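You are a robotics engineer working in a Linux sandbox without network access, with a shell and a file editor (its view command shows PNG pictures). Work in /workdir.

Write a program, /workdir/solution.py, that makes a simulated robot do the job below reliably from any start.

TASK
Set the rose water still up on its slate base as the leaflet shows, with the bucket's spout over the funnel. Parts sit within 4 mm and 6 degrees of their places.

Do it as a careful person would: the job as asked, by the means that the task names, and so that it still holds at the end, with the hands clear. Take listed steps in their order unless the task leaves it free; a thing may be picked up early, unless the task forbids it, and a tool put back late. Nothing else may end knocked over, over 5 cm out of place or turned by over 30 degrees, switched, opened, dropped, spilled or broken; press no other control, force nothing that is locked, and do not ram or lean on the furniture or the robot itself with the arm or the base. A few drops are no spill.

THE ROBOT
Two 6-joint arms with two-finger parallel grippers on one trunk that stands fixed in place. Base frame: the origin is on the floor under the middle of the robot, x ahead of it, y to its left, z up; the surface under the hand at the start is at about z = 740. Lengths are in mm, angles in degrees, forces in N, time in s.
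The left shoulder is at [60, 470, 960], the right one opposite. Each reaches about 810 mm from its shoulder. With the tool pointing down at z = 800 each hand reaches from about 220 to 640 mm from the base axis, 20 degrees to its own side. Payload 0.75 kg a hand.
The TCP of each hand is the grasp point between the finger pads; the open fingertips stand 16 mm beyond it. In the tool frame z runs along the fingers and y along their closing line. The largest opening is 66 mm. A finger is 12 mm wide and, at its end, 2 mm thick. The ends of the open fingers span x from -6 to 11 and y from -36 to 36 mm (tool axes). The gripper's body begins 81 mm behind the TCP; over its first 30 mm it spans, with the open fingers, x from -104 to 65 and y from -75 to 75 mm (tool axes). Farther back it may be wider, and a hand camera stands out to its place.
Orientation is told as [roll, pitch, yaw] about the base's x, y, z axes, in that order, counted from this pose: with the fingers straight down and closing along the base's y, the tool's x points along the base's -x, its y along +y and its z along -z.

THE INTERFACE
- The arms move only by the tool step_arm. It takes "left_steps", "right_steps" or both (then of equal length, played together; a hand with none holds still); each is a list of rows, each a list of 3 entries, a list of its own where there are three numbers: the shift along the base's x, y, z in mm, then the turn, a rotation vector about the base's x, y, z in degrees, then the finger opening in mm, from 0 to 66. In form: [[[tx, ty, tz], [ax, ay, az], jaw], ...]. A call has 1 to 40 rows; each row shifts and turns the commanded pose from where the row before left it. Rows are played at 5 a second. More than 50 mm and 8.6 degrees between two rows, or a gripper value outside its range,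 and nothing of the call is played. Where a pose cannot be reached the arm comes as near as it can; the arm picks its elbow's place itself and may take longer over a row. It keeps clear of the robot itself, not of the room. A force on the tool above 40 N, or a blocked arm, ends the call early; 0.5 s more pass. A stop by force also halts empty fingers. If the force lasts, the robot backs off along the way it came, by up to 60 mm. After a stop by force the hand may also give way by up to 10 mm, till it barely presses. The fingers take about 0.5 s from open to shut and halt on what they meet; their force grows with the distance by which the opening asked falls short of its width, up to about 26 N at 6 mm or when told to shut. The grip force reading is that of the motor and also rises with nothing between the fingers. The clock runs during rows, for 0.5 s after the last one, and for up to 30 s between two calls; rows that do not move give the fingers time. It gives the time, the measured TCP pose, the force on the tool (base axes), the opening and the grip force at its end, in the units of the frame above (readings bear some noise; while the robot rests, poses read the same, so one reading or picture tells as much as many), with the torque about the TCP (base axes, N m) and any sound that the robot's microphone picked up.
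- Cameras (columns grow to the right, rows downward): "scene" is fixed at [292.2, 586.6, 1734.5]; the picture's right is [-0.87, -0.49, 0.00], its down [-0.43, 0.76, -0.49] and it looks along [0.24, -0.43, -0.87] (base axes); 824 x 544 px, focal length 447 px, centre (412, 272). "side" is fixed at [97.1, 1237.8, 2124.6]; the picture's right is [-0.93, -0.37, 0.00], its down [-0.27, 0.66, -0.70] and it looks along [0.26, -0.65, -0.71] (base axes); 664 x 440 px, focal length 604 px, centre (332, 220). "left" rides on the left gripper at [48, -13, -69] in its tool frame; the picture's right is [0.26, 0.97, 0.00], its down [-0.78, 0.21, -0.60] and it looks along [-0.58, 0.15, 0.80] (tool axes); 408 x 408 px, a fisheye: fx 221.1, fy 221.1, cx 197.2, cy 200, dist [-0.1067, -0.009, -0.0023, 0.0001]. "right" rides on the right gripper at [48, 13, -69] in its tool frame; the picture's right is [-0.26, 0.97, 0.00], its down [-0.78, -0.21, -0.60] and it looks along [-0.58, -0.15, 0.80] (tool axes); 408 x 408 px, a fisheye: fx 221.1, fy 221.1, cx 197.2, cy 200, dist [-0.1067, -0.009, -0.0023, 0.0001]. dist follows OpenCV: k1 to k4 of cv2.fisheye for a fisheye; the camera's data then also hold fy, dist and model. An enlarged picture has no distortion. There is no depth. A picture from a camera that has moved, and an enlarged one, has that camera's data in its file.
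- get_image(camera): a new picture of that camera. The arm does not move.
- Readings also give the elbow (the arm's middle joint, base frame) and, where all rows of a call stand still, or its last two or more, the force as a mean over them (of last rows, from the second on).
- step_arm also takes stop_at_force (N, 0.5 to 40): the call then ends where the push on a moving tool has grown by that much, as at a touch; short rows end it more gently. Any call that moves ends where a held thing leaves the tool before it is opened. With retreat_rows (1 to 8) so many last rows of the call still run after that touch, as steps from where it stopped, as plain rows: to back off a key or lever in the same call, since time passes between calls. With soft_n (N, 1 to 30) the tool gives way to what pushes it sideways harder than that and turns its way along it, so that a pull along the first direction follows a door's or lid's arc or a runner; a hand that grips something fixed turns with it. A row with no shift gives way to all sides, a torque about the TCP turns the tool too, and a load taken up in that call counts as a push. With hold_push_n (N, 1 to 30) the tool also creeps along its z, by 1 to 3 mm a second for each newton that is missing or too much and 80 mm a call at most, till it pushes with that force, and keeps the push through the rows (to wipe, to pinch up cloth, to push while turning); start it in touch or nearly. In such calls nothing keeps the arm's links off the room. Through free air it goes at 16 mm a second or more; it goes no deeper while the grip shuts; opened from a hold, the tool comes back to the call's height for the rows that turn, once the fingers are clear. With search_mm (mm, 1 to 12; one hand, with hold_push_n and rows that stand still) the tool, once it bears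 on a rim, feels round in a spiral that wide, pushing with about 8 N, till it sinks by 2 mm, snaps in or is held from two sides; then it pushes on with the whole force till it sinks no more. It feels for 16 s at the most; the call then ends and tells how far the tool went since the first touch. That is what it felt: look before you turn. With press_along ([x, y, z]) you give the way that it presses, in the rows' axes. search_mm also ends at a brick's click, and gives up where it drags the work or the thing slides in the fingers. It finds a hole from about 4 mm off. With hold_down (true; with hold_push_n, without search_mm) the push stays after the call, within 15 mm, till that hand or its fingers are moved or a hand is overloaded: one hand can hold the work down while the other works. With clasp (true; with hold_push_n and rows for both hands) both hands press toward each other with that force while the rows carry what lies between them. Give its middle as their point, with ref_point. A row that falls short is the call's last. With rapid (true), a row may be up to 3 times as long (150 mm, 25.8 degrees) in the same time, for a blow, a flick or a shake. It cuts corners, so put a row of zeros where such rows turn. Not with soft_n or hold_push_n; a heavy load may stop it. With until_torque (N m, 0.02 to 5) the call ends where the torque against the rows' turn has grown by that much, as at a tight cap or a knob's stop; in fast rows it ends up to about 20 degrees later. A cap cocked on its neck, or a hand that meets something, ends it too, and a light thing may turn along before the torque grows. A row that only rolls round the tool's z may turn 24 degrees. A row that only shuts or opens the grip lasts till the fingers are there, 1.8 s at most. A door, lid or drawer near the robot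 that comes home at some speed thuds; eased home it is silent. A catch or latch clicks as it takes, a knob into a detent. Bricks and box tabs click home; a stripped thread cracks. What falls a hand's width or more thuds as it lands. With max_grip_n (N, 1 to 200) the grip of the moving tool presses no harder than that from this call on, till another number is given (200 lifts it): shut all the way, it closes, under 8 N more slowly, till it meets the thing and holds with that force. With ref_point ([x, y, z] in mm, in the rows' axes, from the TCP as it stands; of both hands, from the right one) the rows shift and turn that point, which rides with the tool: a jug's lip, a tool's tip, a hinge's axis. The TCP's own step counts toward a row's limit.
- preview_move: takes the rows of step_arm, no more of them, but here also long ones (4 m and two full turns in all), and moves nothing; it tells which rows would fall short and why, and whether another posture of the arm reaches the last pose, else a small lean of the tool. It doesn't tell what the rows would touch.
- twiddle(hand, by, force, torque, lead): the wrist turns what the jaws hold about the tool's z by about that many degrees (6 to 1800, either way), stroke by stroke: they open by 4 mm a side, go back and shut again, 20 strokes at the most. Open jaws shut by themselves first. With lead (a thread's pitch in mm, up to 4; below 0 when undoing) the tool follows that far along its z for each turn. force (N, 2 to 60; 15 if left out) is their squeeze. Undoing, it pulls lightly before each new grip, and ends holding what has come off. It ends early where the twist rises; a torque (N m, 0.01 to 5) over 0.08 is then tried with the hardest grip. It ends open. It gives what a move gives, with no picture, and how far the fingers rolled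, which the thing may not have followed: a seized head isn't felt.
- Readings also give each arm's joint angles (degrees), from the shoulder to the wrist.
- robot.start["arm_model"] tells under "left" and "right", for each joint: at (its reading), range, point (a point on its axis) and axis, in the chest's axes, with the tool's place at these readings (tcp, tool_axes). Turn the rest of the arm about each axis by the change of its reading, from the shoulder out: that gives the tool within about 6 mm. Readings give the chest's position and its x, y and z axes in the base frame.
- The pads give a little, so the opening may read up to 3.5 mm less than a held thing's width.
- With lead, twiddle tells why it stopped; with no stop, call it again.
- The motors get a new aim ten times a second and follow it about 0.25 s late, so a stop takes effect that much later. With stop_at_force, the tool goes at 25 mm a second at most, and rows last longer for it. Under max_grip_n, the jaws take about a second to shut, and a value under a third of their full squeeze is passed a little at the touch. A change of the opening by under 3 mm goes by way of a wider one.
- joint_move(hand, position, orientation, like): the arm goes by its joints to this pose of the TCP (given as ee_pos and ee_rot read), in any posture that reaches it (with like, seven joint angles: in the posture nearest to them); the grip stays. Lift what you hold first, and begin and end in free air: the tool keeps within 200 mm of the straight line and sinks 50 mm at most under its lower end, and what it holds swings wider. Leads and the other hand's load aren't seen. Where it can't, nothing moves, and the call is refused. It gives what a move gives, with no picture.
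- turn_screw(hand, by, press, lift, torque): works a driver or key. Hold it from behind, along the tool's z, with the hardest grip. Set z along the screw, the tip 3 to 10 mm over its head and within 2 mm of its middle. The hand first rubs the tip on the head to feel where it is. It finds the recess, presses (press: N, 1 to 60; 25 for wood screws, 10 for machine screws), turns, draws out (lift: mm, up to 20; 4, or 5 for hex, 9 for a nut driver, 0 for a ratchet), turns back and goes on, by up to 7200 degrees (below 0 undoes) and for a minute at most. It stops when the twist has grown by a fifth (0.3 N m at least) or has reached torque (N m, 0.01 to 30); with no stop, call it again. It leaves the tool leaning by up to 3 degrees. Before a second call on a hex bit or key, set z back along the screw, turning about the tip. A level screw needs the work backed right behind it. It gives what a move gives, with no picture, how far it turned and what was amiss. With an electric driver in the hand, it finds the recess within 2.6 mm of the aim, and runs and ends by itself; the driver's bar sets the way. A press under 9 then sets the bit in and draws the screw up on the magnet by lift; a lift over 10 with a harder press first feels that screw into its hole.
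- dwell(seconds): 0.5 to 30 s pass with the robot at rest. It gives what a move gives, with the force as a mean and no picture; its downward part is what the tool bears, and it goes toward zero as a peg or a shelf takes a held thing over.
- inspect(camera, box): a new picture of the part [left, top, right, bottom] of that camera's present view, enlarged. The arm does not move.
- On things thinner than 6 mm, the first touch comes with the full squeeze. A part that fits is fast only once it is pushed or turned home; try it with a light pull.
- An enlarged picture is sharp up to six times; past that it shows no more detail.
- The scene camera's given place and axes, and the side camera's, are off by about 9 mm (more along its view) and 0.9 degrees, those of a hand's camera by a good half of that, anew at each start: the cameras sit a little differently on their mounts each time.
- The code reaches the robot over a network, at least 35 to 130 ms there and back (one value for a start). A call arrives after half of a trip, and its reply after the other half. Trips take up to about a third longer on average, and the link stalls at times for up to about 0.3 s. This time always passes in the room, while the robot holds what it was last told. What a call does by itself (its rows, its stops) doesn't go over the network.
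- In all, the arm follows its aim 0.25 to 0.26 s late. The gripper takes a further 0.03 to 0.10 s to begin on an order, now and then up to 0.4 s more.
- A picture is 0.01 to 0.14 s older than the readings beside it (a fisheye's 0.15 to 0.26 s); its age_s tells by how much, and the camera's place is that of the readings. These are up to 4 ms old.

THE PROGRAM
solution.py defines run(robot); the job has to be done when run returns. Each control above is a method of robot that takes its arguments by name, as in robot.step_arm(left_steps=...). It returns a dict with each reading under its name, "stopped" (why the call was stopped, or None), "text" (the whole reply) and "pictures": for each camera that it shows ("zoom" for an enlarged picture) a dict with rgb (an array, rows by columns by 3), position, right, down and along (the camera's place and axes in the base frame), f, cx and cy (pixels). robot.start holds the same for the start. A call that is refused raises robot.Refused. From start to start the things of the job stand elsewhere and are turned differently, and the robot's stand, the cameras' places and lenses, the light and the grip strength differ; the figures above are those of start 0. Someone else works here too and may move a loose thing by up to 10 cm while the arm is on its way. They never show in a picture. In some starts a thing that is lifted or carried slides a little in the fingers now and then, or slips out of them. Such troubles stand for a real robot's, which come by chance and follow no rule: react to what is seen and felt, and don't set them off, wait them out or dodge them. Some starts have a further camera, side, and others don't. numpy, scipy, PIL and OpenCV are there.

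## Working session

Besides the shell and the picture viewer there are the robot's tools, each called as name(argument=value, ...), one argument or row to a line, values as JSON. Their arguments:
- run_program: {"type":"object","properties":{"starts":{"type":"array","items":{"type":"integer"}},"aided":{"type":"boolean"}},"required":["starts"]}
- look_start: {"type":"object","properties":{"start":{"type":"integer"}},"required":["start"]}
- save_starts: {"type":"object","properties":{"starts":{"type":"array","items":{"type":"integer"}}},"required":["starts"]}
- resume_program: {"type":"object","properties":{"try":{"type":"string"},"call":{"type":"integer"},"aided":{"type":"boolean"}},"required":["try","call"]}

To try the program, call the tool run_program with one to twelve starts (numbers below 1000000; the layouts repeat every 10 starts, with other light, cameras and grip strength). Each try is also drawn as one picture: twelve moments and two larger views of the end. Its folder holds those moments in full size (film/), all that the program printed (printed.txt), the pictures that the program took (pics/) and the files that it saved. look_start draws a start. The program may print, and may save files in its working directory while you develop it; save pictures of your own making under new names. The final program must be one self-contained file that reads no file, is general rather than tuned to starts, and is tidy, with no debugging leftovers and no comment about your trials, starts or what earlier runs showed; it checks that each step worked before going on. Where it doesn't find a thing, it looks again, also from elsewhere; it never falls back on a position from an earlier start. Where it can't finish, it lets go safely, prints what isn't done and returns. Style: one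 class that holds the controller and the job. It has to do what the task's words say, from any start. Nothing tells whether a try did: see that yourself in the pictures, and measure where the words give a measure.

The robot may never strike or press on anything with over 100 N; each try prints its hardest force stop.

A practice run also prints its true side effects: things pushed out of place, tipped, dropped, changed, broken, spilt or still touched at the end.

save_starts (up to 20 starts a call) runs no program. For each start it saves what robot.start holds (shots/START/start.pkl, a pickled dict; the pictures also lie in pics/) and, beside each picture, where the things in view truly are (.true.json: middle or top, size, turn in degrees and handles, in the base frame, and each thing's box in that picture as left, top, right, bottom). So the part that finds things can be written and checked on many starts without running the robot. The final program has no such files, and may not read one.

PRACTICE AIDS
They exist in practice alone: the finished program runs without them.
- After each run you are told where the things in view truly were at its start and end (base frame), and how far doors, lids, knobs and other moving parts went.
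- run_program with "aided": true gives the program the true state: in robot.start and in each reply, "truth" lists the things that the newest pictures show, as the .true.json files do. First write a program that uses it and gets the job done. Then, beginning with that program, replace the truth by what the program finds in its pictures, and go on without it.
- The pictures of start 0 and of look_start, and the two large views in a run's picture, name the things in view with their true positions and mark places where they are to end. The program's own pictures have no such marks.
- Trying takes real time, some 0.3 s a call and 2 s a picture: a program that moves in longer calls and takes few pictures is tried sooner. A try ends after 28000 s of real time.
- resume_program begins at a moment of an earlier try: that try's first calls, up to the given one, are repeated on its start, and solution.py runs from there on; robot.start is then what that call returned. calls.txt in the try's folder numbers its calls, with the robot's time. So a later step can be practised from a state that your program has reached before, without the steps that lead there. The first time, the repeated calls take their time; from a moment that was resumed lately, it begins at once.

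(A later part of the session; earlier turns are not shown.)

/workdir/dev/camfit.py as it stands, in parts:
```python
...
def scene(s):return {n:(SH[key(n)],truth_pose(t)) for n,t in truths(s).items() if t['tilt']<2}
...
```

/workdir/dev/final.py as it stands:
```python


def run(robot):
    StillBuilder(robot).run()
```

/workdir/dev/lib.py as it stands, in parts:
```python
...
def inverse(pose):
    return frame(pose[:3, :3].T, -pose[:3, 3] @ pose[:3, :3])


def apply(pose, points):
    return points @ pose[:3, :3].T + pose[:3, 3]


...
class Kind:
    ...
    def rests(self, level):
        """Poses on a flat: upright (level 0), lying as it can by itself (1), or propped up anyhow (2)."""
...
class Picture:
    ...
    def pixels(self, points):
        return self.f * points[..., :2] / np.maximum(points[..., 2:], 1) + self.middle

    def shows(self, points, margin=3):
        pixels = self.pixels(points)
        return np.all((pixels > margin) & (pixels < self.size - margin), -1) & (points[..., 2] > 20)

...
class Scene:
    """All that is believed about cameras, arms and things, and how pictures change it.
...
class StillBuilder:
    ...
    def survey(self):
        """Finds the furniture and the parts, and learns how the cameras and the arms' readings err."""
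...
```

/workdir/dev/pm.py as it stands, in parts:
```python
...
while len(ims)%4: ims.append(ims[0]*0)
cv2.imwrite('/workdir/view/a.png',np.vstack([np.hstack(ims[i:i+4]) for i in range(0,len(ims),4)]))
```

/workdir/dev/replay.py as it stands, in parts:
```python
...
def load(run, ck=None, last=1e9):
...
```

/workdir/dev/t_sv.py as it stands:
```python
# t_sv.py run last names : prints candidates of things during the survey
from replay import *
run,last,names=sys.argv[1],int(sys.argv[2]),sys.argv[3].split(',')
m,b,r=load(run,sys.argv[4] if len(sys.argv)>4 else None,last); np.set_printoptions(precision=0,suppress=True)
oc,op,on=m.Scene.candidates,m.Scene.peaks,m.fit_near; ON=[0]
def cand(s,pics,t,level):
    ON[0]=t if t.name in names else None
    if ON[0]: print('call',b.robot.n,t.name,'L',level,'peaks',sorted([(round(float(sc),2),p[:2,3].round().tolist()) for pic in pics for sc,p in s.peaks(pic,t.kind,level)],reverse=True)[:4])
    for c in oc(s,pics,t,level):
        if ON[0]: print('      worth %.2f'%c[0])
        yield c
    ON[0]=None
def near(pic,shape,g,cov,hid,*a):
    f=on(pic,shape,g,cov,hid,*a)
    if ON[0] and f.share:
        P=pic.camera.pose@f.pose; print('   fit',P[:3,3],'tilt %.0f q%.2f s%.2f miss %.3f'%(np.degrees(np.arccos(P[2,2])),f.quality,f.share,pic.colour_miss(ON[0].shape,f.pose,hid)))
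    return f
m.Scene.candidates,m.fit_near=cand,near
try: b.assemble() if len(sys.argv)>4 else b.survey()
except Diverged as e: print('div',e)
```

run_program(
  starts=[121,125,131,130,133,134,135,136,137,138,139,141],
)

```text
start 121: the program ran to its end; ended at 847 s after 528 calls; force stops 0; side effects: none; picture: runs/024_start121/film.png
truly, at the start (base frame, mm): slate still base middle [653.0, -107.0, 757.0], turned -6.0 degrees; spirit burner middle [505.0, 17.0, 752.0], turned 65.0 degrees; brass wick holder middle [355.0, 283.0, 762.0], turned 48.0 degrees; black pot stand middle [362.0, 435.0, 768.0], turned 126.0 degrees; copper pot middle [388.0, 2.0, 779.0], turned -19.0 degrees; sieve plate middle [453.0, 230.0, 762.0], turned -90.0 degrees; copper column middle [498.0, 460.0, 766.0], turned -1.0 degrees; rose petal basket middle [622.0, 62.0, 769.0], turned -111.0 degrees; onion dome middle [690.0, 349.0, 764.0], turned 112.0 degrees; rose water bottle middle [410.0, -359.0, 795.0], turned 128.0 degrees; drip funnel middle [703.0, -313.0, 761.0], turned 69.0 degrees; wooden pillar middle [772.0, -396.0, 808.0], turned -139.0 degrees; cooling bucket middle [522.0, -327.0, 790.0], turned -21.0 degrees; cooling coil middle [317.0, -374.0, 786.0], turned 104.0 degrees; arched steam pipe middle [417.0, -492.0, 768.0], turned 129.0 degrees; cooler parts board middle [490.0, -385.0, 752.0], turned -90.0 degrees
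truly, at the end (base frame, mm): slate still base middle [654.0, -107.0, 757.0], turned -6.0 degrees; spirit burner middle [563.0, -98.0, 770.0], turned 57.0 degrees; brass wick holder middle [562.0, -98.0, 784.0], turned 169.0 degrees; black pot stand middle [562.0, -99.0, 786.0], turned -36.0 degrees; copper pot middle [563.0, -99.0, 841.0], turned -42.0 degrees; sieve plate middle [562.0, -99.0, 877.0], turned 172.0 degrees; copper column middle [563.0, -98.0, 904.0], turned -165.0 degrees; rose petal basket middle [563.0, -99.0, 923.0], turned -128.0 degrees; onion dome middle [563.0, -98.0, 959.0], turned 91.0 degrees; rose water bottle middle [752.0, -117.0, 804.0], turned 19.0 degrees; drip funnel middle [753.0, -118.0, 851.0], turned 56.0 degrees; wooden pillar middle [682.0, -110.0, 826.0], turned -109.0 degrees; cooling bucket middle [704.0, -113.0, 924.0], turned -6.0 degrees; cooling coil middle [682.0, -110.0, 943.0], turned -5.0 degrees; arched steam pipe middle [623.0, -104.0, 1002.0], turned -6.0 degrees
survey 71s cpu 11 []
the wick holder is not where it was
The still is set up.
end 754s cpu 67 calls 528 seated 14

start 125: the program ran to its end; ended at 718 s after 444 calls; force stops 0; side effects: none; picture: runs/024_start125/film.png
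truly, at the start (base frame, mm): slate still base middle [450.0, -104.0, 757.0], turned 3.0 degrees; spirit burner middle [343.0, 241.0, 761.0], turned 29.0 degrees; brass wick holder middle [351.0, 362.0, 748.0], turned -68.0 degrees; black pot stand middle [560.0, 151.0, 777.0], turned -65.0 degrees; copper pot middle [425.0, 130.0, 788.0], turned -90.0 degrees; sieve plate middle [477.0, 277.0, 762.0], turned 0.0 degrees; copper column middle [416.0, 427.0, 776.0], turned 115.0 degrees; rose petal basket middle [369.0, 20.0, 769.0], turned -63.0 degrees; onion dome middle [517.0, 34.0, 771.0], turned -6.0 degrees; rose water bottle middle [523.0, -502.0, 795.0], turned 60.0 degrees; drip funnel middle [624.0, -633.0, 761.0], turned 39.0 degrees; wooden pillar middle [370.0, -642.0, 808.0], turned 123.0 degrees; cooling bucket middle [338.0, -424.0, 790.0], turned 54.0 degrees; cooling coil middle [472.0, -245.0, 786.0], turned 121.0 degrees; arched steam pipe middle [329.0, -243.0, 764.0], turned -39.0 degrees; boiler parts board middle [440.0, 195.0, 748.0], turned -90.0 degrees
truly, at the end (base frame, mm): slate still base middle [450.0, -104.0, 757.0], turned 4.0 degrees; spirit burner middle [358.0, -110.0, 770.0], turned 138.0 degrees; brass wick holder middle [357.0, -110.0, 784.0], turned 87.0 degrees; black pot stand middle [358.0, -109.0, 786.0], turned -94.0 degrees; copper pot middle [357.0, -109.0, 841.0], turned -94.0 degrees; sieve plate middle [357.0, -109.0, 877.0], turned 100.0 degrees; copper column middle [358.0, -109.0, 904.0], turned -168.0 degrees; rose petal basket middle [358.0, -108.0, 923.0], turned -65.0 degrees; onion dome middle [358.0, -109.0, 959.0], turned 17.0 degrees; rose water bottle middle [550.0, -98.0, 804.0], turned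 93.0 degrees; drip funnel middle [550.0, -99.0, 851.0], turned 101.0 degrees; wooden pillar middle [478.0, -102.0, 826.0], turned -159.0 degrees; cooling bucket middle [501.0, -101.0, 924.0], turned 3.0 degrees; cooling coil middle [479.0, -102.0, 943.0], turned 154.0 degrees; arched steam pipe middle [419.0, -105.0, 1002.0], turned 3.0 degrees; boiler parts board middle [440.0, 195.0, 748.0], turned -90.0 degrees
survey 92s cpu 15 []
The still is set up.
end 635s cpu 62 calls 444 seated 14

start 131: the program ran to its end; ended at 813 s after 522 calls; force stops 0; side effects: none; picture: runs/024_start131/film.png
truly, at the start (base frame, mm): slate still base middle [653.0, -107.0, 757.0], turned -6.0 degrees; spirit burner middle [505.0, 17.0, 752.0], turned 65.0 degrees; brass wick holder middle [355.0, 283.0, 762.0], turned 48.0 degrees; black pot stand middle [362.0, 435.0, 768.0], turned 126.0 degrees; copper pot middle [388.0, 2.0, 779.0], turned -19.0 degrees; sieve plate middle [453.0, 230.0, 762.0], turned -90.0 degrees; copper column middle [498.0, 460.0, 766.0], turned -1.0 degrees; rose petal basket middle [622.0, 62.0, 769.0], turned -111.0 degrees; onion dome middle [690.0, 349.0, 764.0], turned 112.0 degrees; rose water bottle middle [410.0, -359.0, 795.0], turned 128.0 degrees; drip funnel middle [703.0, -313.0, 761.0], turned 69.0 degrees; wooden pillar middle [772.0, -396.0, 808.0], turned -139.0 degrees; cooling bucket middle [522.0, -327.0, 790.0], turned -21.0 degrees; cooling coil middle [317.0, -374.0, 786.0], turned 104.0 degrees; arched steam pipe middle [417.0, -492.0, 768.0], turned 129.0 degrees; boiler parts board middle [490.0, 245.0, 748.0], turned -90.0 degrees
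truly, at the end (base frame, mm): slate still base middle [653.0, -107.0, 757.0], turned -6.0 degrees; spirit burner middle [562.0, -98.0, 770.0], turned 53.0 degrees; brass wick holder middle [562.0, -97.0, 784.0], turned 154.0 degrees; black pot stand middle [563.0, -98.0, 786.0], turned -29.0 degrees; copper pot middle [563.0, -98.0, 841.0], turned -46.0 degrees; sieve plate middle [563.0, -97.0, 877.0], turned 172.0 degrees; copper column middle [563.0, -98.0, 904.0], turned -161.0 degrees; rose petal basket middle [563.0, -98.0, 923.0], turned -133.0 degrees; onion dome middle [562.0, -98.0, 959.0], turned 90.0 degrees; rose water bottle middle [754.0, -117.0, 804.0], turned -111.0 degrees; drip funnel middle [754.0, -118.0, 851.0], turned 47.0 degrees; wooden pillar middle [681.0, -110.0, 826.0], turned -57.0 degrees; cooling bucket middle [704.0, -114.0, 924.0], turned -7.0 degrees; cooling coil middle [681.0, -111.0, 943.0], turned -137.0 degrees; arched steam pipe middle [622.0, -105.0, 1002.0], turned -6.0 degrees
survey 75s cpu 14 []
The still is set up.
end 741s cpu 70 calls 522 seated 14

start 130: the program ran to its end; ended at 644 s after 450 calls; force stops 0; side effects: none; picture: runs/024_start130/film.png
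truly, at the start (base frame, mm): slate still base middle [510.0, -20.0, 757.0], turned -90.0 degrees; spirit burner middle [366.0, 314.0, 761.0], turned 114.0 degrees; brass wick holder middle [391.0, 89.0, 753.0], turned 150.0 degrees; black pot stand middle [506.0, 487.0, 768.0], turned 179.0 degrees; copper pot middle [527.0, 209.0, 788.0], turned -71.0 degrees; sieve plate middle [625.0, 261.0, 760.0], turned -4.0 degrees; copper column middle [446.0, 367.0, 785.0], turned -76.0 degrees; rose petal basket middle [604.0, 353.0, 778.0], turned 134.0 degrees; onion dome middle [635.0, 63.0, 771.0], turned -4.0 degrees; rose water bottle middle [579.0, -359.0, 795.0], turned 155.0 degrees; drip funnel middle [618.0, -244.0, 770.0], turned -120.0 degrees; wooden pillar middle [616.0, -510.0, 808.0], turned -138.0 degrees; cooling bucket middle [498.0, -234.0, 790.0], turned 25.0 degrees; cooling coil middle [678.0, -70.0, 786.0], turned 141.0 degrees; arched steam pipe middle [472.0, -403.0, 773.0], turned 102.0 degrees; panel lamp button middle [370.0, -820.0, 1184.0], slid to -0.0 (shut 0.0, open 3.0)
truly, at the end (base frame, mm): slate still base middle [510.0, -20.0, 757.0], turned -90.0 degrees; spirit burner middle [510.0, 72.0, 770.0], turned 38.0 degrees; brass wick holder middle [511.0, 71.0, 784.0], turned 149.0 degrees; black pot stand middle [510.0, 71.0, 786.0], turned 134.0 degrees; copper pot middle [509.0, 71.0, 841.0], turned -82.0 degrees; sieve plate middle [510.0, 71.0, 877.0], turned -27.0 degrees; copper column middle [509.0, 71.0, 904.0], turned -96.0 degrees; rose petal basket middle [510.0, 70.0, 923.0], turned 104.0 degrees; onion dome middle [509.0, 71.0, 959.0], turned 27.0 degrees; rose water bottle middle [510.0, -120.0, 804.0], turned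 -170.0 degrees; drip funnel middle [509.0, -119.0, 851.0], turned -102.0 degrees; wooden pillar middle [511.0, -48.0, 826.0], turned -92.0 degrees; cooling bucket middle [510.0, -71.0, 924.0], turned -90.0 degrees; cooling coil middle [511.0, -48.0, 943.0], turned 147.0 degrees; arched steam pipe middle [510.0, 12.0, 1002.0], turned -89.0 degrees
truly, parts that move: panel lamp button slides from 0 (shut) to 3 (open) mm: -0 at the start, -0 to -0 on the way, -0 at the end
survey 74s cpu 11 ['burner [ 2.4 -2.9  2.9] t11/0']
The still is set up.
end 598s cpu 62 calls 450 seated 14

start 133: the program ran to its end; ended at 781 s after 541 calls; force stops 0; side effects: none; picture: runs/024_start133/film.png
truly, at the start (base frame, mm): slate still base middle [513.0, -120.0, 757.0], turned -89.0 degrees; spirit burner middle [399.0, -165.0, 752.0], turned 167.0 degrees; brass wick holder middle [432.0, 212.0, 762.0], turned -114.0 degrees; black pot stand middle [400.0, 340.0, 775.0], turned -112.0 degrees; copper pot middle [451.0, 108.0, 788.0], turned -94.0 degrees; sieve plate middle [382.0, -42.0, 753.0], turned -56.0 degrees; copper column middle [547.0, 419.0, 766.0], turned 177.0 degrees; rose petal basket middle [584.0, 156.0, 778.0], turned 80.0 degrees; onion dome middle [492.0, 208.0, 780.0], turned -5.0 degrees; rose water bottle middle [743.0, -533.0, 786.0], turned 180.0 degrees; drip funnel middle [354.0, -346.0, 770.0], turned -73.0 degrees; wooden pillar middle [593.0, -629.0, 764.0], turned -7.0 degrees; cooling bucket middle [419.0, -542.0, 792.0], turned 141.0 degrees; cooling coil middle [374.0, -243.0, 786.0], turned 157.0 degrees; arched steam pipe middle [733.0, -263.0, 764.0], turned -130.0 degrees; cooler parts board middle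 [479.0, -437.0, 752.0], turned -88.0 degrees
truly, at the end (base frame, mm): slate still base middle [514.0, -120.0, 757.0], turned -89.0 degrees; spirit burner middle [512.0, -28.0, 770.0], turned 170.0 degrees; brass wick holder middle [513.0, -28.0, 784.0], turned 166.0 degrees; black pot stand middle [512.0, -29.0, 786.0], turned 83.0 degrees; copper pot middle [513.0, -29.0, 841.0], turned -101.0 degrees; sieve plate middle [513.0, -29.0, 877.0], turned -45.0 degrees; copper column middle [513.0, -30.0, 904.0], turned 1.0 degrees; rose petal basket middle [514.0, -30.0, 923.0], turned 4.0 degrees; onion dome middle [513.0, -29.0, 959.0], turned -85.0 degrees; rose water bottle middle [515.0, -220.0, 804.0], turned -157.0 degrees; drip funnel middle [516.0, -220.0, 851.0], turned -70.0 degrees; wooden pillar middle [514.0, -148.0, 826.0], turned -24.0 degrees; cooling bucket middle [515.0, -171.0, 924.0], turned -89.0 degrees; cooling coil middle [515.0, -148.0, 943.0], turned -62.0 degrees; arched steam pipe middle [514.0, -89.0, 1002.0], turned -89.0 degrees
survey 79s cpu 12 ['funnel [ 5.2 -5.   0.8] t7/0']
the fingers did not close squarely on the dome
The still is set up.
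end 716s cpu 75 calls 541 seated 14

start 134: the program ran to its end; ended at 773 s after 497 calls; force stops 0; side effects: none; picture: runs/024_start134/film.png
truly, at the start (base frame, mm): slate still base middle [510.0, -70.0, 757.0], turned -90.0 degrees; spirit burner middle [663.0, -89.0, 752.0], turned -23.0 degrees; brass wick holder middle [428.0, 112.0, 753.0], turned -100.0 degrees; black pot stand middle [331.0, 305.0, 774.0], turned -36.0 degrees; copper pot middle [504.0, 261.0, 788.0], turned 27.0 degrees; sieve plate middle [383.0, 60.0, 753.0], turned -9.0 degrees; copper column middle [493.0, 365.0, 785.0], turned 81.0 degrees; rose petal basket middle [376.0, 459.0, 769.0], turned -95.0 degrees; onion dome middle [617.0, 267.0, 780.0], turned -41.0 degrees; rose water bottle middle [453.0, -265.0, 795.0], turned -62.0 degrees; drip funnel middle [471.0, -381.0, 770.0], turned -116.0 degrees; wooden pillar middle [624.0, -596.0, 764.0], turned -1.0 degrees; cooling bucket middle [712.0, -288.0, 764.0], turned 70.0 degrees; cooling coil middle [349.0, -34.0, 786.0], turned 91.0 degrees; arched steam pipe middle [406.0, -108.0, 764.0], turned -98.0 degrees; boiler parts board middle [490.0, 245.0, 748.0], turned -90.0 degrees
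truly, at the end (base frame, mm): slate still base middle [510.0, -70.0, 757.0], turned -90.0 degrees; spirit burner middle [510.0, 23.0, 770.0], turned 15.0 degrees; brass wick holder middle [511.0, 23.0, 784.0], turned 141.0 degrees; black pot stand middle [510.0, 21.0, 786.0], turned 98.0 degrees; copper pot middle [510.0, 21.0, 841.0], turned 33.0 degrees; sieve plate middle [510.0, 21.0, 877.0], turned -11.0 degrees; copper column middle [511.0, 22.0, 904.0], turned 82.0 degrees; rose petal basket middle [511.0, 21.0, 923.0], turned -7.0 degrees; onion dome middle [511.0, 22.0, 959.0], turned -63.0 degrees; rose water bottle middle [510.0, -170.0, 804.0], turned -55.0 degrees; drip funnel middle [510.0, -170.0, 851.0], turned -93.0 degrees; wooden pillar middle [510.0, -98.0, 826.0], turned 51.0 degrees; cooling bucket middle [510.0, -121.0, 924.0], turned -90.0 degrees; cooling coil middle [510.0, -98.0, 943.0], turned 62.0 degrees; arched steam pipe middle [510.0, -38.0, 1002.0], turned -91.0 degrees
survey 83s cpu 13 []
The still is set up.
end 685s cpu 75 calls 497 seated 14

start 135: the program ran to its end; ended at 1025 s after 574 calls; force stops 0; side effects: none; picture: runs/024_start135/film.png
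truly, at the start (base frame, mm): slate still base middle [450.0, -104.0, 757.0], turned 3.0 degrees; spirit burner middle [343.0, 241.0, 761.0], turned 29.0 degrees; brass wick holder middle [351.0, 362.0, 748.0], turned -68.0 degrees; black pot stand middle [560.0, 151.0, 777.0], turned -65.0 degrees; copper pot middle [425.0, 130.0, 788.0], turned -90.0 degrees; sieve plate middle [477.0, 277.0, 762.0], turned 0.0 degrees; copper column middle [416.0, 427.0, 776.0], turned 115.0 degrees; rose petal basket middle [369.0, 20.0, 769.0], turned -63.0 degrees; onion dome middle [517.0, 34.0, 771.0], turned -6.0 degrees; rose water bottle middle [523.0, -502.0, 795.0], turned 60.0 degrees; drip funnel middle [624.0, -633.0, 761.0], turned 39.0 degrees; wooden pillar middle [370.0, -642.0, 808.0], turned 123.0 degrees; cooling bucket middle [338.0, -424.0, 790.0], turned 54.0 degrees; cooling coil middle [472.0, -245.0, 786.0], turned 121.0 degrees; arched steam pipe middle [329.0, -243.0, 764.0], turned -39.0 degrees; cooler parts board middle [440.0, -435.0, 752.0], turned -90.0 degrees
truly, at the end (base frame, mm): slate still base middle [450.0, -104.0, 757.0], turned 4.0 degrees; spirit burner middle [358.0, -110.0, 770.0], turned 82.0 degrees; brass wick holder middle [358.0, -109.0, 784.0], turned 91.0 degrees; black pot stand middle [358.0, -110.0, 786.0], turned -94.0 degrees; copper pot middle [358.0, -111.0, 841.0], turned -99.0 degrees; sieve plate middle [358.0, -111.0, 877.0], turned 102.0 degrees; copper column middle [358.0, -111.0, 904.0], turned -159.0 degrees; rose petal basket middle [359.0, -112.0, 923.0], turned -68.0 degrees; onion dome middle [359.0, -111.0, 959.0], turned -4.0 degrees; rose water bottle middle [550.0, -97.0, 804.0], turned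 111.0 degrees; drip funnel middle [550.0, -97.0, 851.0], turned 96.0 degrees; wooden pillar middle [478.0, -103.0, 826.0], turned -169.0 degrees; cooling bucket middle [501.0, -102.0, 924.0], turned 3.0 degrees; cooling coil middle [478.0, -102.0, 943.0], turned 122.0 degrees; arched steam pipe middle [418.0, -106.0, 1002.0], turned 4.0 degrees; boiler parts board middle [440.0, 195.0, 748.0], turned -90.0 degrees
survey 212s cpu 33 ['wick holder MISSING']
the burner is not where it was
The still is set up.
end 851s cpu 101 calls 574 seated 14

start 136: the program ran to its end; ended at 997 s after 622 calls; force stops 0; side effects: none; picture: runs/024_start136/film.png
truly, at the start (base frame, mm): slate still base middle [583.0, -78.0, 757.0], turned 173.0 degrees; spirit burner middle [555.0, 208.0, 761.0], turned 158.0 degrees; brass wick holder middle [310.0, 66.0, 753.0], turned 124.0 degrees; black pot stand middle [479.0, 487.0, 768.0], turned 60.0 degrees; copper pot middle [524.0, 353.0, 788.0], turned -73.0 degrees; sieve plate middle [307.0, 482.0, 753.0], turned 29.0 degrees; copper column middle [503.0, 52.0, 776.0], turned -11.0 degrees; rose petal basket middle [329.0, 335.0, 778.0], turned 13.0 degrees; onion dome middle [580.0, 61.0, 771.0], turned -3.0 degrees; rose water bottle middle [333.0, -113.0, 786.0], turned -47.0 degrees; drip funnel middle [306.0, -458.0, 753.0], turned 108.0 degrees; wooden pillar middle [637.0, -265.0, 808.0], turned -57.0 degrees; cooling bucket middle [443.0, -217.0, 790.0], turned -2.0 degrees; cooling coil middle [665.0, -375.0, 786.0], turned 80.0 degrees; arched steam pipe middle [318.0, -317.0, 768.0], turned -37.0 degrees; boiler parts board middle [440.0, 295.0, 748.0], turned -90.0 degrees
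truly, at the end (base frame, mm): slate still base middle [583.0, -78.0, 757.0], turned 173.0 degrees; spirit burner middle [675.0, -89.0, 770.0], turned 142.0 degrees; brass wick holder middle [676.0, -89.0, 784.0], turned 40.0 degrees; black pot stand middle [674.0, -89.0, 786.0], turned -14.0 degrees; copper pot middle [674.0, -89.0, 841.0], turned 112.0 degrees; sieve plate middle [674.0, -88.0, 877.0], turned -119.0 degrees; copper column middle [675.0, -89.0, 904.0], turned -19.0 degrees; rose petal basket middle [675.0, -89.0, 923.0], turned -106.0 degrees; onion dome middle [675.0, -89.0, 959.0], turned -19.0 degrees; rose water bottle middle [485.0, -66.0, 804.0], turned -32.0 degrees; drip funnel middle [485.0, -66.0, 851.0], turned -10.0 degrees; wooden pillar middle [556.0, -75.0, 826.0], turned -39.0 degrees; cooling bucket middle [533.0, -72.0, 924.0], turned 173.0 degrees; cooling coil middle [556.0, -74.0, 943.0], turned 168.0 degrees; arched steam pipe middle [616.0, -81.0, 1002.0], turned 173.0 degrees; boiler parts board middle [440.0, 295.0, 748.0], turned -90.0 degrees
survey 95s cpu 16 []
the stand is not where it was
the right arm stopped in row 12 (right hand): the held thing left the tool; the commanded pose is now the measured one
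The still is set up.
end 817s cpu 89 calls 622 seated 14

start 137: the program ran to its end; ended at 711 s after 515 calls; force stops 0; side effects: none; picture: runs/024_start137/film.png
truly, at the start (base frame, mm): slate still base middle [488.0, -5.0, 757.0], turned -13.0 degrees; spirit burner middle [467.0, 375.0, 761.0], turned -5.0 degrees; brass wick holder middle [495.0, 448.0, 753.0], turned -69.0 degrees; black pot stand middle [594.0, 282.0, 777.0], turned 71.0 degrees; copper pot middle [443.0, 167.0, 788.0], turned -177.0 degrees; sieve plate middle [536.0, 151.0, 762.0], turned -137.0 degrees; copper column middle [615.0, 170.0, 785.0], turned 100.0 degrees; rose petal basket middle [518.0, 300.0, 778.0], turned -87.0 degrees; onion dome middle [621.0, 479.0, 771.0], turned -113.0 degrees; rose water bottle middle [316.0, -286.0, 786.0], turned -86.0 degrees; drip funnel middle [368.0, -160.0, 761.0], turned -83.0 degrees; wooden pillar middle [692.0, -175.0, 808.0], turned -167.0 degrees; cooling bucket middle [605.0, -435.0, 790.0], turned -169.0 degrees; cooling coil middle [490.0, -165.0, 786.0], turned 118.0 degrees; arched steam pipe middle [420.0, -275.0, 768.0], turned 98.0 degrees; cooler parts board middle [494.0, -352.0, 752.0], turned -91.0 degrees
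truly, at the end (base frame, mm): slate still base middle [488.0, -5.0, 757.0], turned -13.0 degrees; spirit burner middle [399.0, 15.0, 770.0], turned -42.0 degrees; brass wick holder middle [399.0, 15.0, 784.0], turned -118.0 degrees; black pot stand middle [399.0, 15.0, 786.0], turned 39.0 degrees; copper pot middle [399.0, 15.0, 841.0], turned 162.0 degrees; sieve plate middle [399.0, 15.0, 877.0], turned -151.0 degrees; copper column middle [399.0, 16.0, 904.0], turned 111.0 degrees; rose petal basket middle [400.0, 15.0, 923.0], turned -98.0 degrees; onion dome middle [399.0, 16.0, 959.0], turned -170.0 degrees; rose water bottle middle [586.0, -27.0, 804.0], turned 119.0 degrees; drip funnel middle [586.0, -28.0, 851.0], turned -67.0 degrees; wooden pillar middle [516.0, -11.0, 826.0], turned -129.0 degrees; cooling bucket middle [538.0, -16.0, 924.0], turned -13.0 degrees; cooling coil middle [516.0, -12.0, 943.0], turned 43.0 degrees; arched steam pipe middle [458.0, 2.0, 1002.0], turned -13.0 degrees
survey 75s cpu 11 []
the left arm stopped in row 10 (left hand): the held thing left the tool; the commanded pose is now the measured one
the left arm stopped in row 9 (left hand): the held thing left the tool; the commanded pose is now the measured one
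The still is set up.
end 668s cpu 65 calls 515 seated 14

start 138: the program ran to its end; ended at 943 s after 601 calls; force stops 0; side effects: none; picture: runs/024_start138/film.png
truly, at the start (base frame, mm): slate still base middle [641.0, 129.0, 757.0], turned -1.0 degrees; spirit burner middle [358.0, 401.0, 761.0], turned -105.0 degrees; brass wick holder middle [671.0, 393.0, 753.0], turned 1.0 degrees; black pot stand middle [328.0, 523.0, 774.0], turned -117.0 degrees; copper pot middle [318.0, 292.0, 782.0], turned 0.0 degrees; sieve plate middle [392.0, 189.0, 753.0], turned 133.0 degrees; copper column middle [476.0, 418.0, 785.0], turned -18.0 degrees; rose petal basket middle [490.0, 266.0, 769.0], turned -169.0 degrees; onion dome middle [464.0, 576.0, 780.0], turned -156.0 degrees; rose water bottle middle [479.0, -393.0, 786.0], turned -13.0 degrees; drip funnel middle [501.0, -271.0, 770.0], turned -156.0 degrees; wooden pillar middle [702.0, -389.0, 808.0], turned 33.0 degrees; cooling bucket middle [616.0, -104.0, 790.0], turned 51.0 degrees; cooling coil middle [634.0, 10.0, 786.0], turned -145.0 degrees; arched steam pipe middle [411.0, -133.0, 773.0], turned -23.0 degrees; cooler parts board middle [473.0, -174.0, 752.0], turned -90.0 degrees
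truly, at the end (base frame, mm): slate still base middle [641.0, 129.0, 757.0], turned -1.0 degrees; spirit burner middle [549.0, 131.0, 770.0], turned -74.0 degrees; brass wick holder middle [549.0, 131.0, 784.0], turned -35.0 degrees; black pot stand middle [550.0, 130.0, 786.0], turned -68.0 degrees; copper pot middle [550.0, 130.0, 841.0], turned -160.0 degrees; sieve plate middle [550.0, 129.0, 877.0], turned 134.0 degrees; copper column middle [551.0, 130.0, 904.0], turned -46.0 degrees; rose petal basket middle [550.0, 130.0, 923.0], turned -162.0 degrees; onion dome middle [551.0, 130.0, 959.0], turned -67.0 degrees; rose water bottle middle [741.0, 128.0, 804.0], turned -13.0 degrees; drip funnel middle [742.0, 128.0, 851.0], turned -35.0 degrees; wooden pillar middle [670.0, 129.0, 826.0], turned -26.0 degrees; cooling bucket middle [693.0, 128.0, 924.0], turned -2.0 degrees; cooling coil middle [671.0, 129.0, 943.0], turned -140.0 degrees; arched steam pipe middle [610.0, 130.0, 1002.0], turned -1.0 degrees
survey 79s cpu 14 []
The still is set up.
end 818s cpu 87 calls 601 seated 14

start 139: the program ran to its end; ended at 679 s after 460 calls; force stops 0; side effects: none; picture: runs/024_start139/film.png
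truly, at the start (base frame, mm): slate still base middle [460.0, -20.0, 757.0], turned -90.0 degrees; spirit burner middle [299.0, 0.0, 752.0], turned -125.0 degrees; brass wick holder middle [289.0, 480.0, 753.0], turned 126.0 degrees; black pot stand middle [355.0, 416.0, 777.0], turned -115.0 degrees; copper pot middle [626.0, -25.0, 779.0], turned -74.0 degrees; sieve plate middle [519.0, 433.0, 759.0], turned 156.0 degrees; copper column middle [590.0, 113.0, 776.0], turned -43.0 degrees; rose petal basket middle [534.0, 271.0, 778.0], turned -40.0 degrees; onion dome middle [341.0, 98.0, 771.0], turned 73.0 degrees; rose water bottle middle [638.0, -128.0, 786.0], turned 100.0 degrees; drip funnel middle [291.0, -484.0, 761.0], turned 19.0 degrees; wooden pillar middle [427.0, -514.0, 808.0], turned -14.0 degrees; cooling bucket middle [546.0, -295.0, 790.0], turned 73.0 degrees; cooling coil middle [331.0, -125.0, 786.0], turned -10.0 degrees; arched steam pipe middle [330.0, -335.0, 768.0], turned 19.0 degrees; cooler parts board middle [440.0, -335.0, 752.0], turned -90.0 degrees
truly, at the end (base frame, mm): slate still base middle [460.0, -20.0, 757.0], turned -90.0 degrees; spirit burner middle [460.0, 72.0, 770.0], turned -109.0 degrees; brass wick holder middle [460.0, 72.0, 784.0], turned 64.0 degrees; black pot stand middle [460.0, 72.0, 786.0], turned -149.0 degrees; copper pot middle [461.0, 72.0, 841.0], turned -54.0 degrees; sieve plate middle [460.0, 72.0, 877.0], turned 100.0 degrees; copper column middle [461.0, 72.0, 904.0], turned -45.0 degrees; rose petal basket middle [461.0, 71.0, 923.0], turned -59.0 degrees; onion dome middle [461.0, 72.0, 959.0], turned 81.0 degrees; rose water bottle middle [460.0, -120.0, 804.0], turned 107.0 degrees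; drip funnel middle [461.0, -120.0, 851.0], turned 89.0 degrees; wooden pillar middle [460.0, -48.0, 826.0], turned 38.0 degrees; cooling bucket middle [460.0, -71.0, 924.0], turned -90.0 degrees; cooling coil middle [460.0, -49.0, 943.0], turned -44.0 degrees; arched steam pipe middle [461.0, 11.0, 1002.0], turned -91.0 degrees; boiler parts board middle [440.0, 295.0, 748.0], turned -90.0 degrees
survey 77s cpu 12 ['funnel [7.2 6.1 0.8] t17/0']
The still is set up.
end 611s cpu 62 calls 460 seated 14

start 141: the program ran to its end; ended at 847 s after 554 calls; force stops 0; side effects: none; picture: runs/024_start141/film.png
truly, at the start (base frame, mm): slate still base middle [653.0, -107.0, 757.0], turned -6.0 degrees; spirit burner middle [505.0, 17.0, 752.0], turned 65.0 degrees; brass wick holder middle [355.0, 283.0, 762.0], turned 48.0 degrees; black pot stand middle [362.0, 435.0, 768.0], turned 126.0 degrees; copper pot middle [388.0, 2.0, 779.0], turned -19.0 degrees; sieve plate middle [453.0, 230.0, 762.0], turned -90.0 degrees; copper column middle [498.0, 460.0, 766.0], turned -1.0 degrees; rose petal basket middle [622.0, 62.0, 769.0], turned -111.0 degrees; onion dome middle [690.0, 349.0, 764.0], turned 112.0 degrees; rose water bottle middle [410.0, -359.0, 795.0], turned 128.0 degrees; drip funnel middle [703.0, -313.0, 761.0], turned 69.0 degrees; wooden pillar middle [772.0, -396.0, 808.0], turned -139.0 degrees; cooling bucket middle [522.0, -327.0, 790.0], turned -21.0 degrees; cooling coil middle [317.0, -374.0, 786.0], turned 104.0 degrees; arched steam pipe middle [417.0, -492.0, 768.0], turned 129.0 degrees; boiler parts board middle [490.0, 245.0, 748.0], turned -90.0 degrees
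truly, at the end (base frame, mm): slate still base middle [653.0, -107.0, 757.0], turned -6.0 degrees; spirit burner middle [562.0, -98.0, 770.0], turned 58.0 degrees; brass wick holder middle [562.0, -99.0, 784.0], turned 140.0 degrees; black pot stand middle [562.0, -98.0, 786.0], turned -32.0 degrees; copper pot middle [562.0, -98.0, 841.0], turned -36.0 degrees; sieve plate middle [563.0, -98.0, 877.0], turned 160.0 degrees; copper column middle [562.0, -99.0, 904.0], turned -172.0 degrees; rose petal basket middle [563.0, -98.0, 923.0], turned -127.0 degrees; onion dome middle [562.0, -99.0, 959.0], turned 85.0 degrees; rose water bottle middle [753.0, -117.0, 804.0], turned -133.0 degrees; drip funnel middle [753.0, -117.0, 851.0], turned 53.0 degrees; wooden pillar middle [681.0, -110.0, 826.0], turned -49.0 degrees; cooling bucket middle [703.0, -112.0, 924.0], turned -6.0 degrees; cooling coil middle [680.0, -111.0, 943.0], turned 34.0 degrees; arched steam pipe middle [621.0, -104.0, 1002.0], turned -6.0 degrees
survey 79s cpu 11 []
the dome is not where it was
The still is set up.
end 754s cpu 71 calls 554 seated 14
```

```bash
cd /workdir; export OMP_NUM_THREADS=1 OPENBLAS_NUM_THREADS=1; cp -r src bak/src_024; cat src/*.py dev/final.py > bak/final_024.py; grep -E 'found wick|wick ho [-+?]' runs/024_start135/log.txt | sed -E 's/\| (slate|boiler|cooler|leaflet|burner|sieve|stand|pot|column|dome|bottle|funnel|pillar|bucket|coil|pipe|basket)[^|]*//g' | cut -c1-130 | head -14; sed -n '/CHECKPOINT dome call/,/CHECKPOINT dome2/p' runs/024_start133/log.txt | cut -c1-150 | head -16; cd dev; python t_sv.py 024_start135 34 "wick holder" | cut -c1-150 | head -40
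```

```text
 269/ 40   0159_scene  | wick ho ? q0.15 s0.53
 270/ 40   0160_side  | wick ho ? q0.19 s0.50
 271/ 40   0161_scene  | wick ho - q0.11 s1.00
 276/ 41   0162_side  | wick ho - q0.18 s0.91
 351/ 56   0206_left  | wick ho + q0.65 s1.00 x2 d2.1
 351/ 56 >> found wick holder L1 [347.9 363.2 748.1] tilt 91 q0.39 -> True 0.65
 357/ 57   0208_left  | wick ho + q0.64 s1.00 x2 d0.4
 362/ 57   0210_left  | wick ho + q0.69 s1.00 x1 d0.1
 362/ 57   0215_left  | wick ho + q0.70 s0.75 x1 d1.1
 370/ 57   0218_left  | wick ho + q0.65 s0.77 x1 d0.2 
 371/ 57   0220_left  | wick ho + q0.65 s0.77 x0 d0.1 
 373/ 57   0222_left  | wick ho + q0.68 s0.69 x0 d0.0 
 376/ 58   0225_left  | wick ho + q0.64 s0.91 x4 d2.5 
 377/ 58   0226_side  | wick ho + q0.42 s0.37 x1 d0.0 
 363/ 36 >> CHECKPOINT dome call 279
 364/ 36   0280_scene  | dome + q0.78 s1.00 x2 d0.1
 365/ 37 planned dome ('dome', None)
 365/ 37   0281_scene  | slate + q0.71 s0.42 x7 d0.0 | bottle + q0.66 s0.92 x2 d0.0 | funnel + q0.78 s1.00 x0 d0.0 | pillar + q0.71 s0.93 x0 d0.0 | bu
 365/ 37 >> PICK dome left width 19 tilt 45 cost 1.2 at [498.9 210.1 780. ] q [ -44.6   54.4   60.8   36.2   88.9 -125.5]
 368/ 37 #282 l rows 34 pos [465.9 149.  876.9] F [-4.9  5.8 -0.7] w 34.6  
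 370/ 37 #284 l rows 12 pos [481.1 191.8 836. ] F [ 5.5 -6.7 -2. ] w 34.6  
 370/ 37   0283_left  | dome + q0.78 s1.00 x2 d0.0 | boiler  + q0.95 s0.16 x0 d0.0
 372/ 37 #286 l rows 7 pos [484.8 204.5 819. ] F [ 1.8 -3.6  0.5] w 34.6  
 373/ 37 #287 l rows 7 pos [487.4 213.5 811.4] F [ 4.2 -4.3 -1.1] w 34.6  
 374/ 37 #288 l rows 8 pos [487.5 214.5 810.2] F [ 2.7 -1.8 -1.8] w 0.0  
 374/ 37   0285_left  | dome + q0.77 s1.00 x1 d0.1 | boiler  + q0.94 s0.19 x0 d0.0
 374/ 37 >> TROUBLE the fingers did not close squarely on the dome
 374/ 37 #289 l rows 4 pos [487.5 214.6 810.3] F [ 2.8 -2.8 -0.7] w 14.1  
 375/ 37 #290 l rows 10 pos [473.9 184.  840.1] F [-4.9  5.9  1.1] w 14.1  
 378/ 37 #291 l rows 34 pos [ 114.4  215.6 1040. ] F [ 0.3 -2.4  1.6] w 14.1  
call 11 wick holder L 0 peaks [(0.42, [323.0, 238.0]), (0.39, [534.0, -613.0]), (0.39, [440.0, 280.0]), (0.38, [443.0, 274.0])]
   fit [322. 239. 747.] tilt 12 q0.29 s1.00 miss 0.182
   fit [445. 282. 752.] tilt 14 q0.11 s1.00 miss 0.067
   fit [ 533. -614.  741.] tilt 5 q0.34 s1.00 miss 0.050
      worth 0.33
   fit [328. 366. 736.] tilt 6 q0.19 s1.00 miss 0.135
call 24 wick holder L 0 peaks [(0.37, [329.0, 364.0]), (0.23, [660.0, 577.0]), (0.22, [338.0, 370.0]), (0.22, [326.0, 370.0])]
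   fit [329. 365. 738.] tilt 6 q0.19 s1.00 miss 0.121
call 24 wick holder L 1 peaks [(0.34, [326.0, 357.0]), (0.32, [347.0, 365.0]), (0.29, [344.0, 371.0]), (0.26, [585.0, -644.0])]
   fit [326. 356. 746.] tilt 92 q0.37 s1.00 miss 0.006
      worth 0.63
   fit [348. 361. 745.] tilt 87 q0.39 s1.00 miss 0.011
      worth 0.67
   fit [347. 364. 750.] tilt 87 q0.38 s1.00 miss 0.012
      worth 0.62
   fit [ 584. -644.  748.] tilt 88 q0.23 s0.93 miss 0.185
call 30 wick holder L 0 peaks [(0.37, [335.0, 364.0]), (0.31, [344.0, 367.0]), (0.19, [561.0, 180.0]), (0.19, [506.0, -346.0])]
   fit [331. 364. 742.] tilt 9 q0.14 s1.00 miss 0.031
   fit [332. 372. 747.] tilt 13 q0.18 s1.00 miss 0.035
call 30 wick holder L 0 peaks [(0.37, [335.0, 364.0]), (0.31, [344.0, 367.0]), (0.19, [561.0, 180.0]), (0.19, [506.0, -346.0])]
   fit [331. 364. 742.] tilt 9 q0.14 s1.00 miss 0.031
   fit [332. 372. 747.] tilt 13 q0.18 s1.00 miss 0.035
call 30 wick holder L 1 peaks [(0.4, [350.0, 365.0]), (0.31, [332.0, 374.0]), (0.27, [618.0, -638.0]), (0.27, [328.0, 362.0])]
   fit [349. 359. 741.] tilt 81 q0.36 s1.00 miss 0.020
      worth 0.53
   fit [332. 373. 750.] tilt 105 q0.19 s1.00 miss 0.061
   fit [328. 359. 752.] tilt 99 q0.23 s1.00 miss 0.034
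   fit [ 621. -639.  754.] tilt 110 q0.25 s0.93 miss 0.192
div (35, 'inspect')
```

```bash
cd /workdir; export OMP_NUM_THREADS=1 OPENBLAS_NUM_THREADS=1; sed -n '/CHECKPOINT dome2/,/CHECKPOINT bottle/p' runs/024_start133/log.txt | grep -E 'found|PICK' | cut -c1-150; cd dev; python t_sv.py 024_start135 130 "wick holder" > /tmp/a.txt; awk '/^call/{c=$0; p=0; if ($0 ~ /\[3[2-6][0-9]\.0, 3[5-7][0-9]\.0\]/) {print substr($0,1,140)}} /fit \[3[2-6][0-9]\. 3[5-7]/{print}' /tmp/a.txt | sed -n '20,75p'
```

```text
 397/ 40 >> found dome L0 [591.7 203.4 780. ] tilt 0 q0.69 -> True 0.76
 398/ 40 >> PICK dome left width 19 tilt 45 cost 1.2 at [591.8 203.4 780.1] q [ -39.3   52.1   65.3   47.4   62.2 -102.3]
   fit [349. 364. 749.] tilt 93 q0.40 s1.00 miss 0.013
   fit [327. 358. 749.] tilt 92 q0.34 s1.00 miss 0.031
call 36 wick holder L 2 peaks [(0.39, [347.0, 359.0]), (0.37, [327.0, 359.0]), (0.33, [344.0, 365.0]), (0.33, [335.0, 349.0])]
   fit [348. 359. 742.] tilt 49 q0.25 s1.00 miss 0.010
   fit [326. 359. 740.] tilt 20 q0.19 s1.00 miss 0.160
   fit [331. 352. 738.] tilt 39 q0.20 s1.00 miss 0.080
   fit [347. 362. 748.] tilt 49 q0.24 s1.00 miss 0.011
call 42 wick holder L 1 peaks [(0.41, [350.0, 365.0]), (0.34, [332.0, 374.0]), (0.28, [618.0, -638.0]), (0.28, [326.0, 357.0])]
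   fit [349. 360. 740.] tilt 80 q0.40 s1.00 miss 0.020
   fit [332. 374. 749.] tilt 107 q0.23 s1.00 miss 0.023
   fit [328. 357. 748.] tilt 94 q0.21 s1.00 miss 0.058
call 42 wick holder L 2 peaks [(0.41, [350.0, 365.0]), (0.4, [335.0, 364.0]), (0.39, [329.0, 349.0]), (0.31, [330.0, 358.0])]
   fit [349. 360. 740.] tilt 80 q0.40 s1.00 miss 0.020
   fit [335. 361. 763.] tilt 169 q0.34 s1.00 miss 0.017
   fit [327. 358. 751.] tilt 106 q0.20 s1.00 miss 0.024
call 70 wick holder L 0 peaks [(0.39, [347.0, 365.0]), (0.3, [347.0, 371.0]), (0.28, [353.0, 368.0]), (0.22, [353.0, 374.0])]
   fit [357. 372. 744.] tilt 31 q0.24 s1.00 miss 0.009
   fit [358. 378. 764.] tilt 29 q0.26 s1.00 miss 0.042
   fit [358. 378. 765.] tilt 25 q0.27 s1.00 miss 0.042
call 70 wick holder L 0 peaks [(0.39, [347.0, 365.0]), (0.3, [347.0, 371.0]), (0.28, [353.0, 368.0]), (0.22, [353.0, 374.0])]
   fit [357. 372. 744.] tilt 31 q0.24 s1.00 miss 0.009
   fit [358. 378. 764.] tilt 29 q0.26 s1.00 miss 0.042
   fit [358. 378. 765.] tilt 25 q0.27 s1.00 miss 0.042
call 70 wick holder L 1 peaks [(0.35, [359.0, 369.0]), (0.31, [347.0, 354.0]), (0.3, [341.0, 358.0]), (0.24, [340.0, 369.0])]
   fit [360. 361. 733.] tilt 85 q0.33 s1.00 miss 0.011
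   fit [344. 356. 752.] tilt 101 q0.19 s1.00 miss 0.071
   fit [338. 360. 746.] tilt 111 q0.28 s1.00 miss 0.016
   fit [338. 361. 747.] tilt 109 q0.28 s1.00 miss 0.022
call 70 wick holder L 2 peaks [(0.42, [354.0, 362.0]), (0.42, [341.0, 361.0]), (0.36, [350.0, 350.0]), (0.33, [347.0, 376.0])]
   fit [357. 372. 746.] tilt 31 q0.25 s1.00 miss 0.020
   fit [342. 353. 725.] tilt 20 q0.25 s1.00 miss 0.012
   fit [356. 355. 722.] tilt 34 q0.32 s1.00 miss 0.013
call 85 wick holder L 0 peaks [(0.45, [341.0, 365.0]), (0.34, [347.0, 365.0]), (0.34, [335.0, 365.0]), (0.3, [338.0, 359.0])]
   fit [336. 358. 746.] tilt 37 q0.24 s1.00 miss 0.053
   fit [341. 370. 742.] tilt 12 q0.26 s1.00 miss 0.071
   fit [336. 371. 751.] tilt 12 q0.26 s1.00 miss 0.080
   fit [337. 367. 745.] tilt 14 q0.20 s1.00 miss 0.076
call 85 wick holder L 0 peaks [(0.45, [341.0, 365.0]), (0.34, [347.0, 365.0]), (0.34, [335.0, 365.0]), (0.3, [338.0, 359.0])]
   fit [336. 358. 746.] tilt 37 q0.24 s1.00 miss 0.053
   fit [341. 370. 742.] tilt 12 q0.26 s1.00 miss 0.071
   fit [336. 371. 751.] tilt 12 q0.26 s1.00 miss 0.080
   fit [337. 367. 745.] tilt 14 q0.20 s1.00 miss 0.076
call 85 wick holder L 1 peaks [(0.38, [337.0, 363.0]), (0.34, [335.0, 372.0]), (0.32, [343.0, 363.0]), (0.28, [363.0, 361.0])]
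   fit [335. 357. 753.] tilt 93 q0.26 s1.00 miss 0.045
   fit [334. 371. 752.] tilt 99 q0.27 s1.00 miss 0.003
   fit [337. 357. 749.] tilt 92 q0.25 s1.00 miss 0.024
   fit [361. 367. 748.] tilt 96 q0.32 s1.00 miss 0.037
call 85 wick holder L 2 peaks [(0.47, [347.0, 358.0]), (0.45, [364.0, 371.0]), (0.41, [353.0, 375.0]), (0.41, [341.0, 358.0])]
   fit [338. 357. 745.] tilt 36 q0.22 s1.00 miss 0.046
   fit [367. 366. 737.] tilt 60 q0.25 s1.00 miss 0.004
   fit [335. 358. 750.] tilt 38 q0.28 s1.00 miss 0.053
   fit [340. 371. 746.] tilt 15 q0.26 s1.00 miss 0.062
```

```bash
cd /workdir/dev; export OMP_NUM_THREADS=1 OPENBLAS_NUM_THREADS=1; cat > t_wk.py <<'E'
from replay import *
m,b,r=load('024_start135',None,130); tiles=[]
op=m.Scene.candidates; seen=set()
def cand(s,pics,t,level):
    if t.name=='wick holder' and level==1:
        for p in pics:
            c=m.apply(m.inverse(p.camera.pose),np.array([[349,363,748.]]))
            if p.shows(c)[0] and id(p) not in seen:
                x,y=p.pixels(c)[0]; h=int(40*p.f/c[0,2]); im=cv2.getRectSubPix(p.rgb[:,:,::-1].copy(),(2*h,2*h),(float(x),float(y))); im=cv2.resize(im,(280,280),interpolation=cv2.INTER_CUBIC); cv2.putText(im,p.tag+' %.1f'%(p.f/c[0,2]),(3,14),0,.5,(0,0,255)); tiles.append(im)
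    yield from op(s,pics,t,level)
m.Scene.candidates=cand
try: b.survey()
except Diverged: pass
k=b.scene.things['wick holder'].kind; print(sorted({round(float(np.degrees(np.arccos(p[2,2])))) for p in k.rests(1)}),len(k.rests(1)))
tiles=tiles[:12]; tiles+=[0*tiles[0]]*(-len(tiles)%4); cv2.imwrite('/workdir/view/a.png',np.vstack([np.hstack(tiles[i:i+4]) for i in range(0,len(tiles),4)]))
E
python t_wk.py
```

```text
survey 27s cpu 28 ['wick holder MISSING']
[90] 18
```

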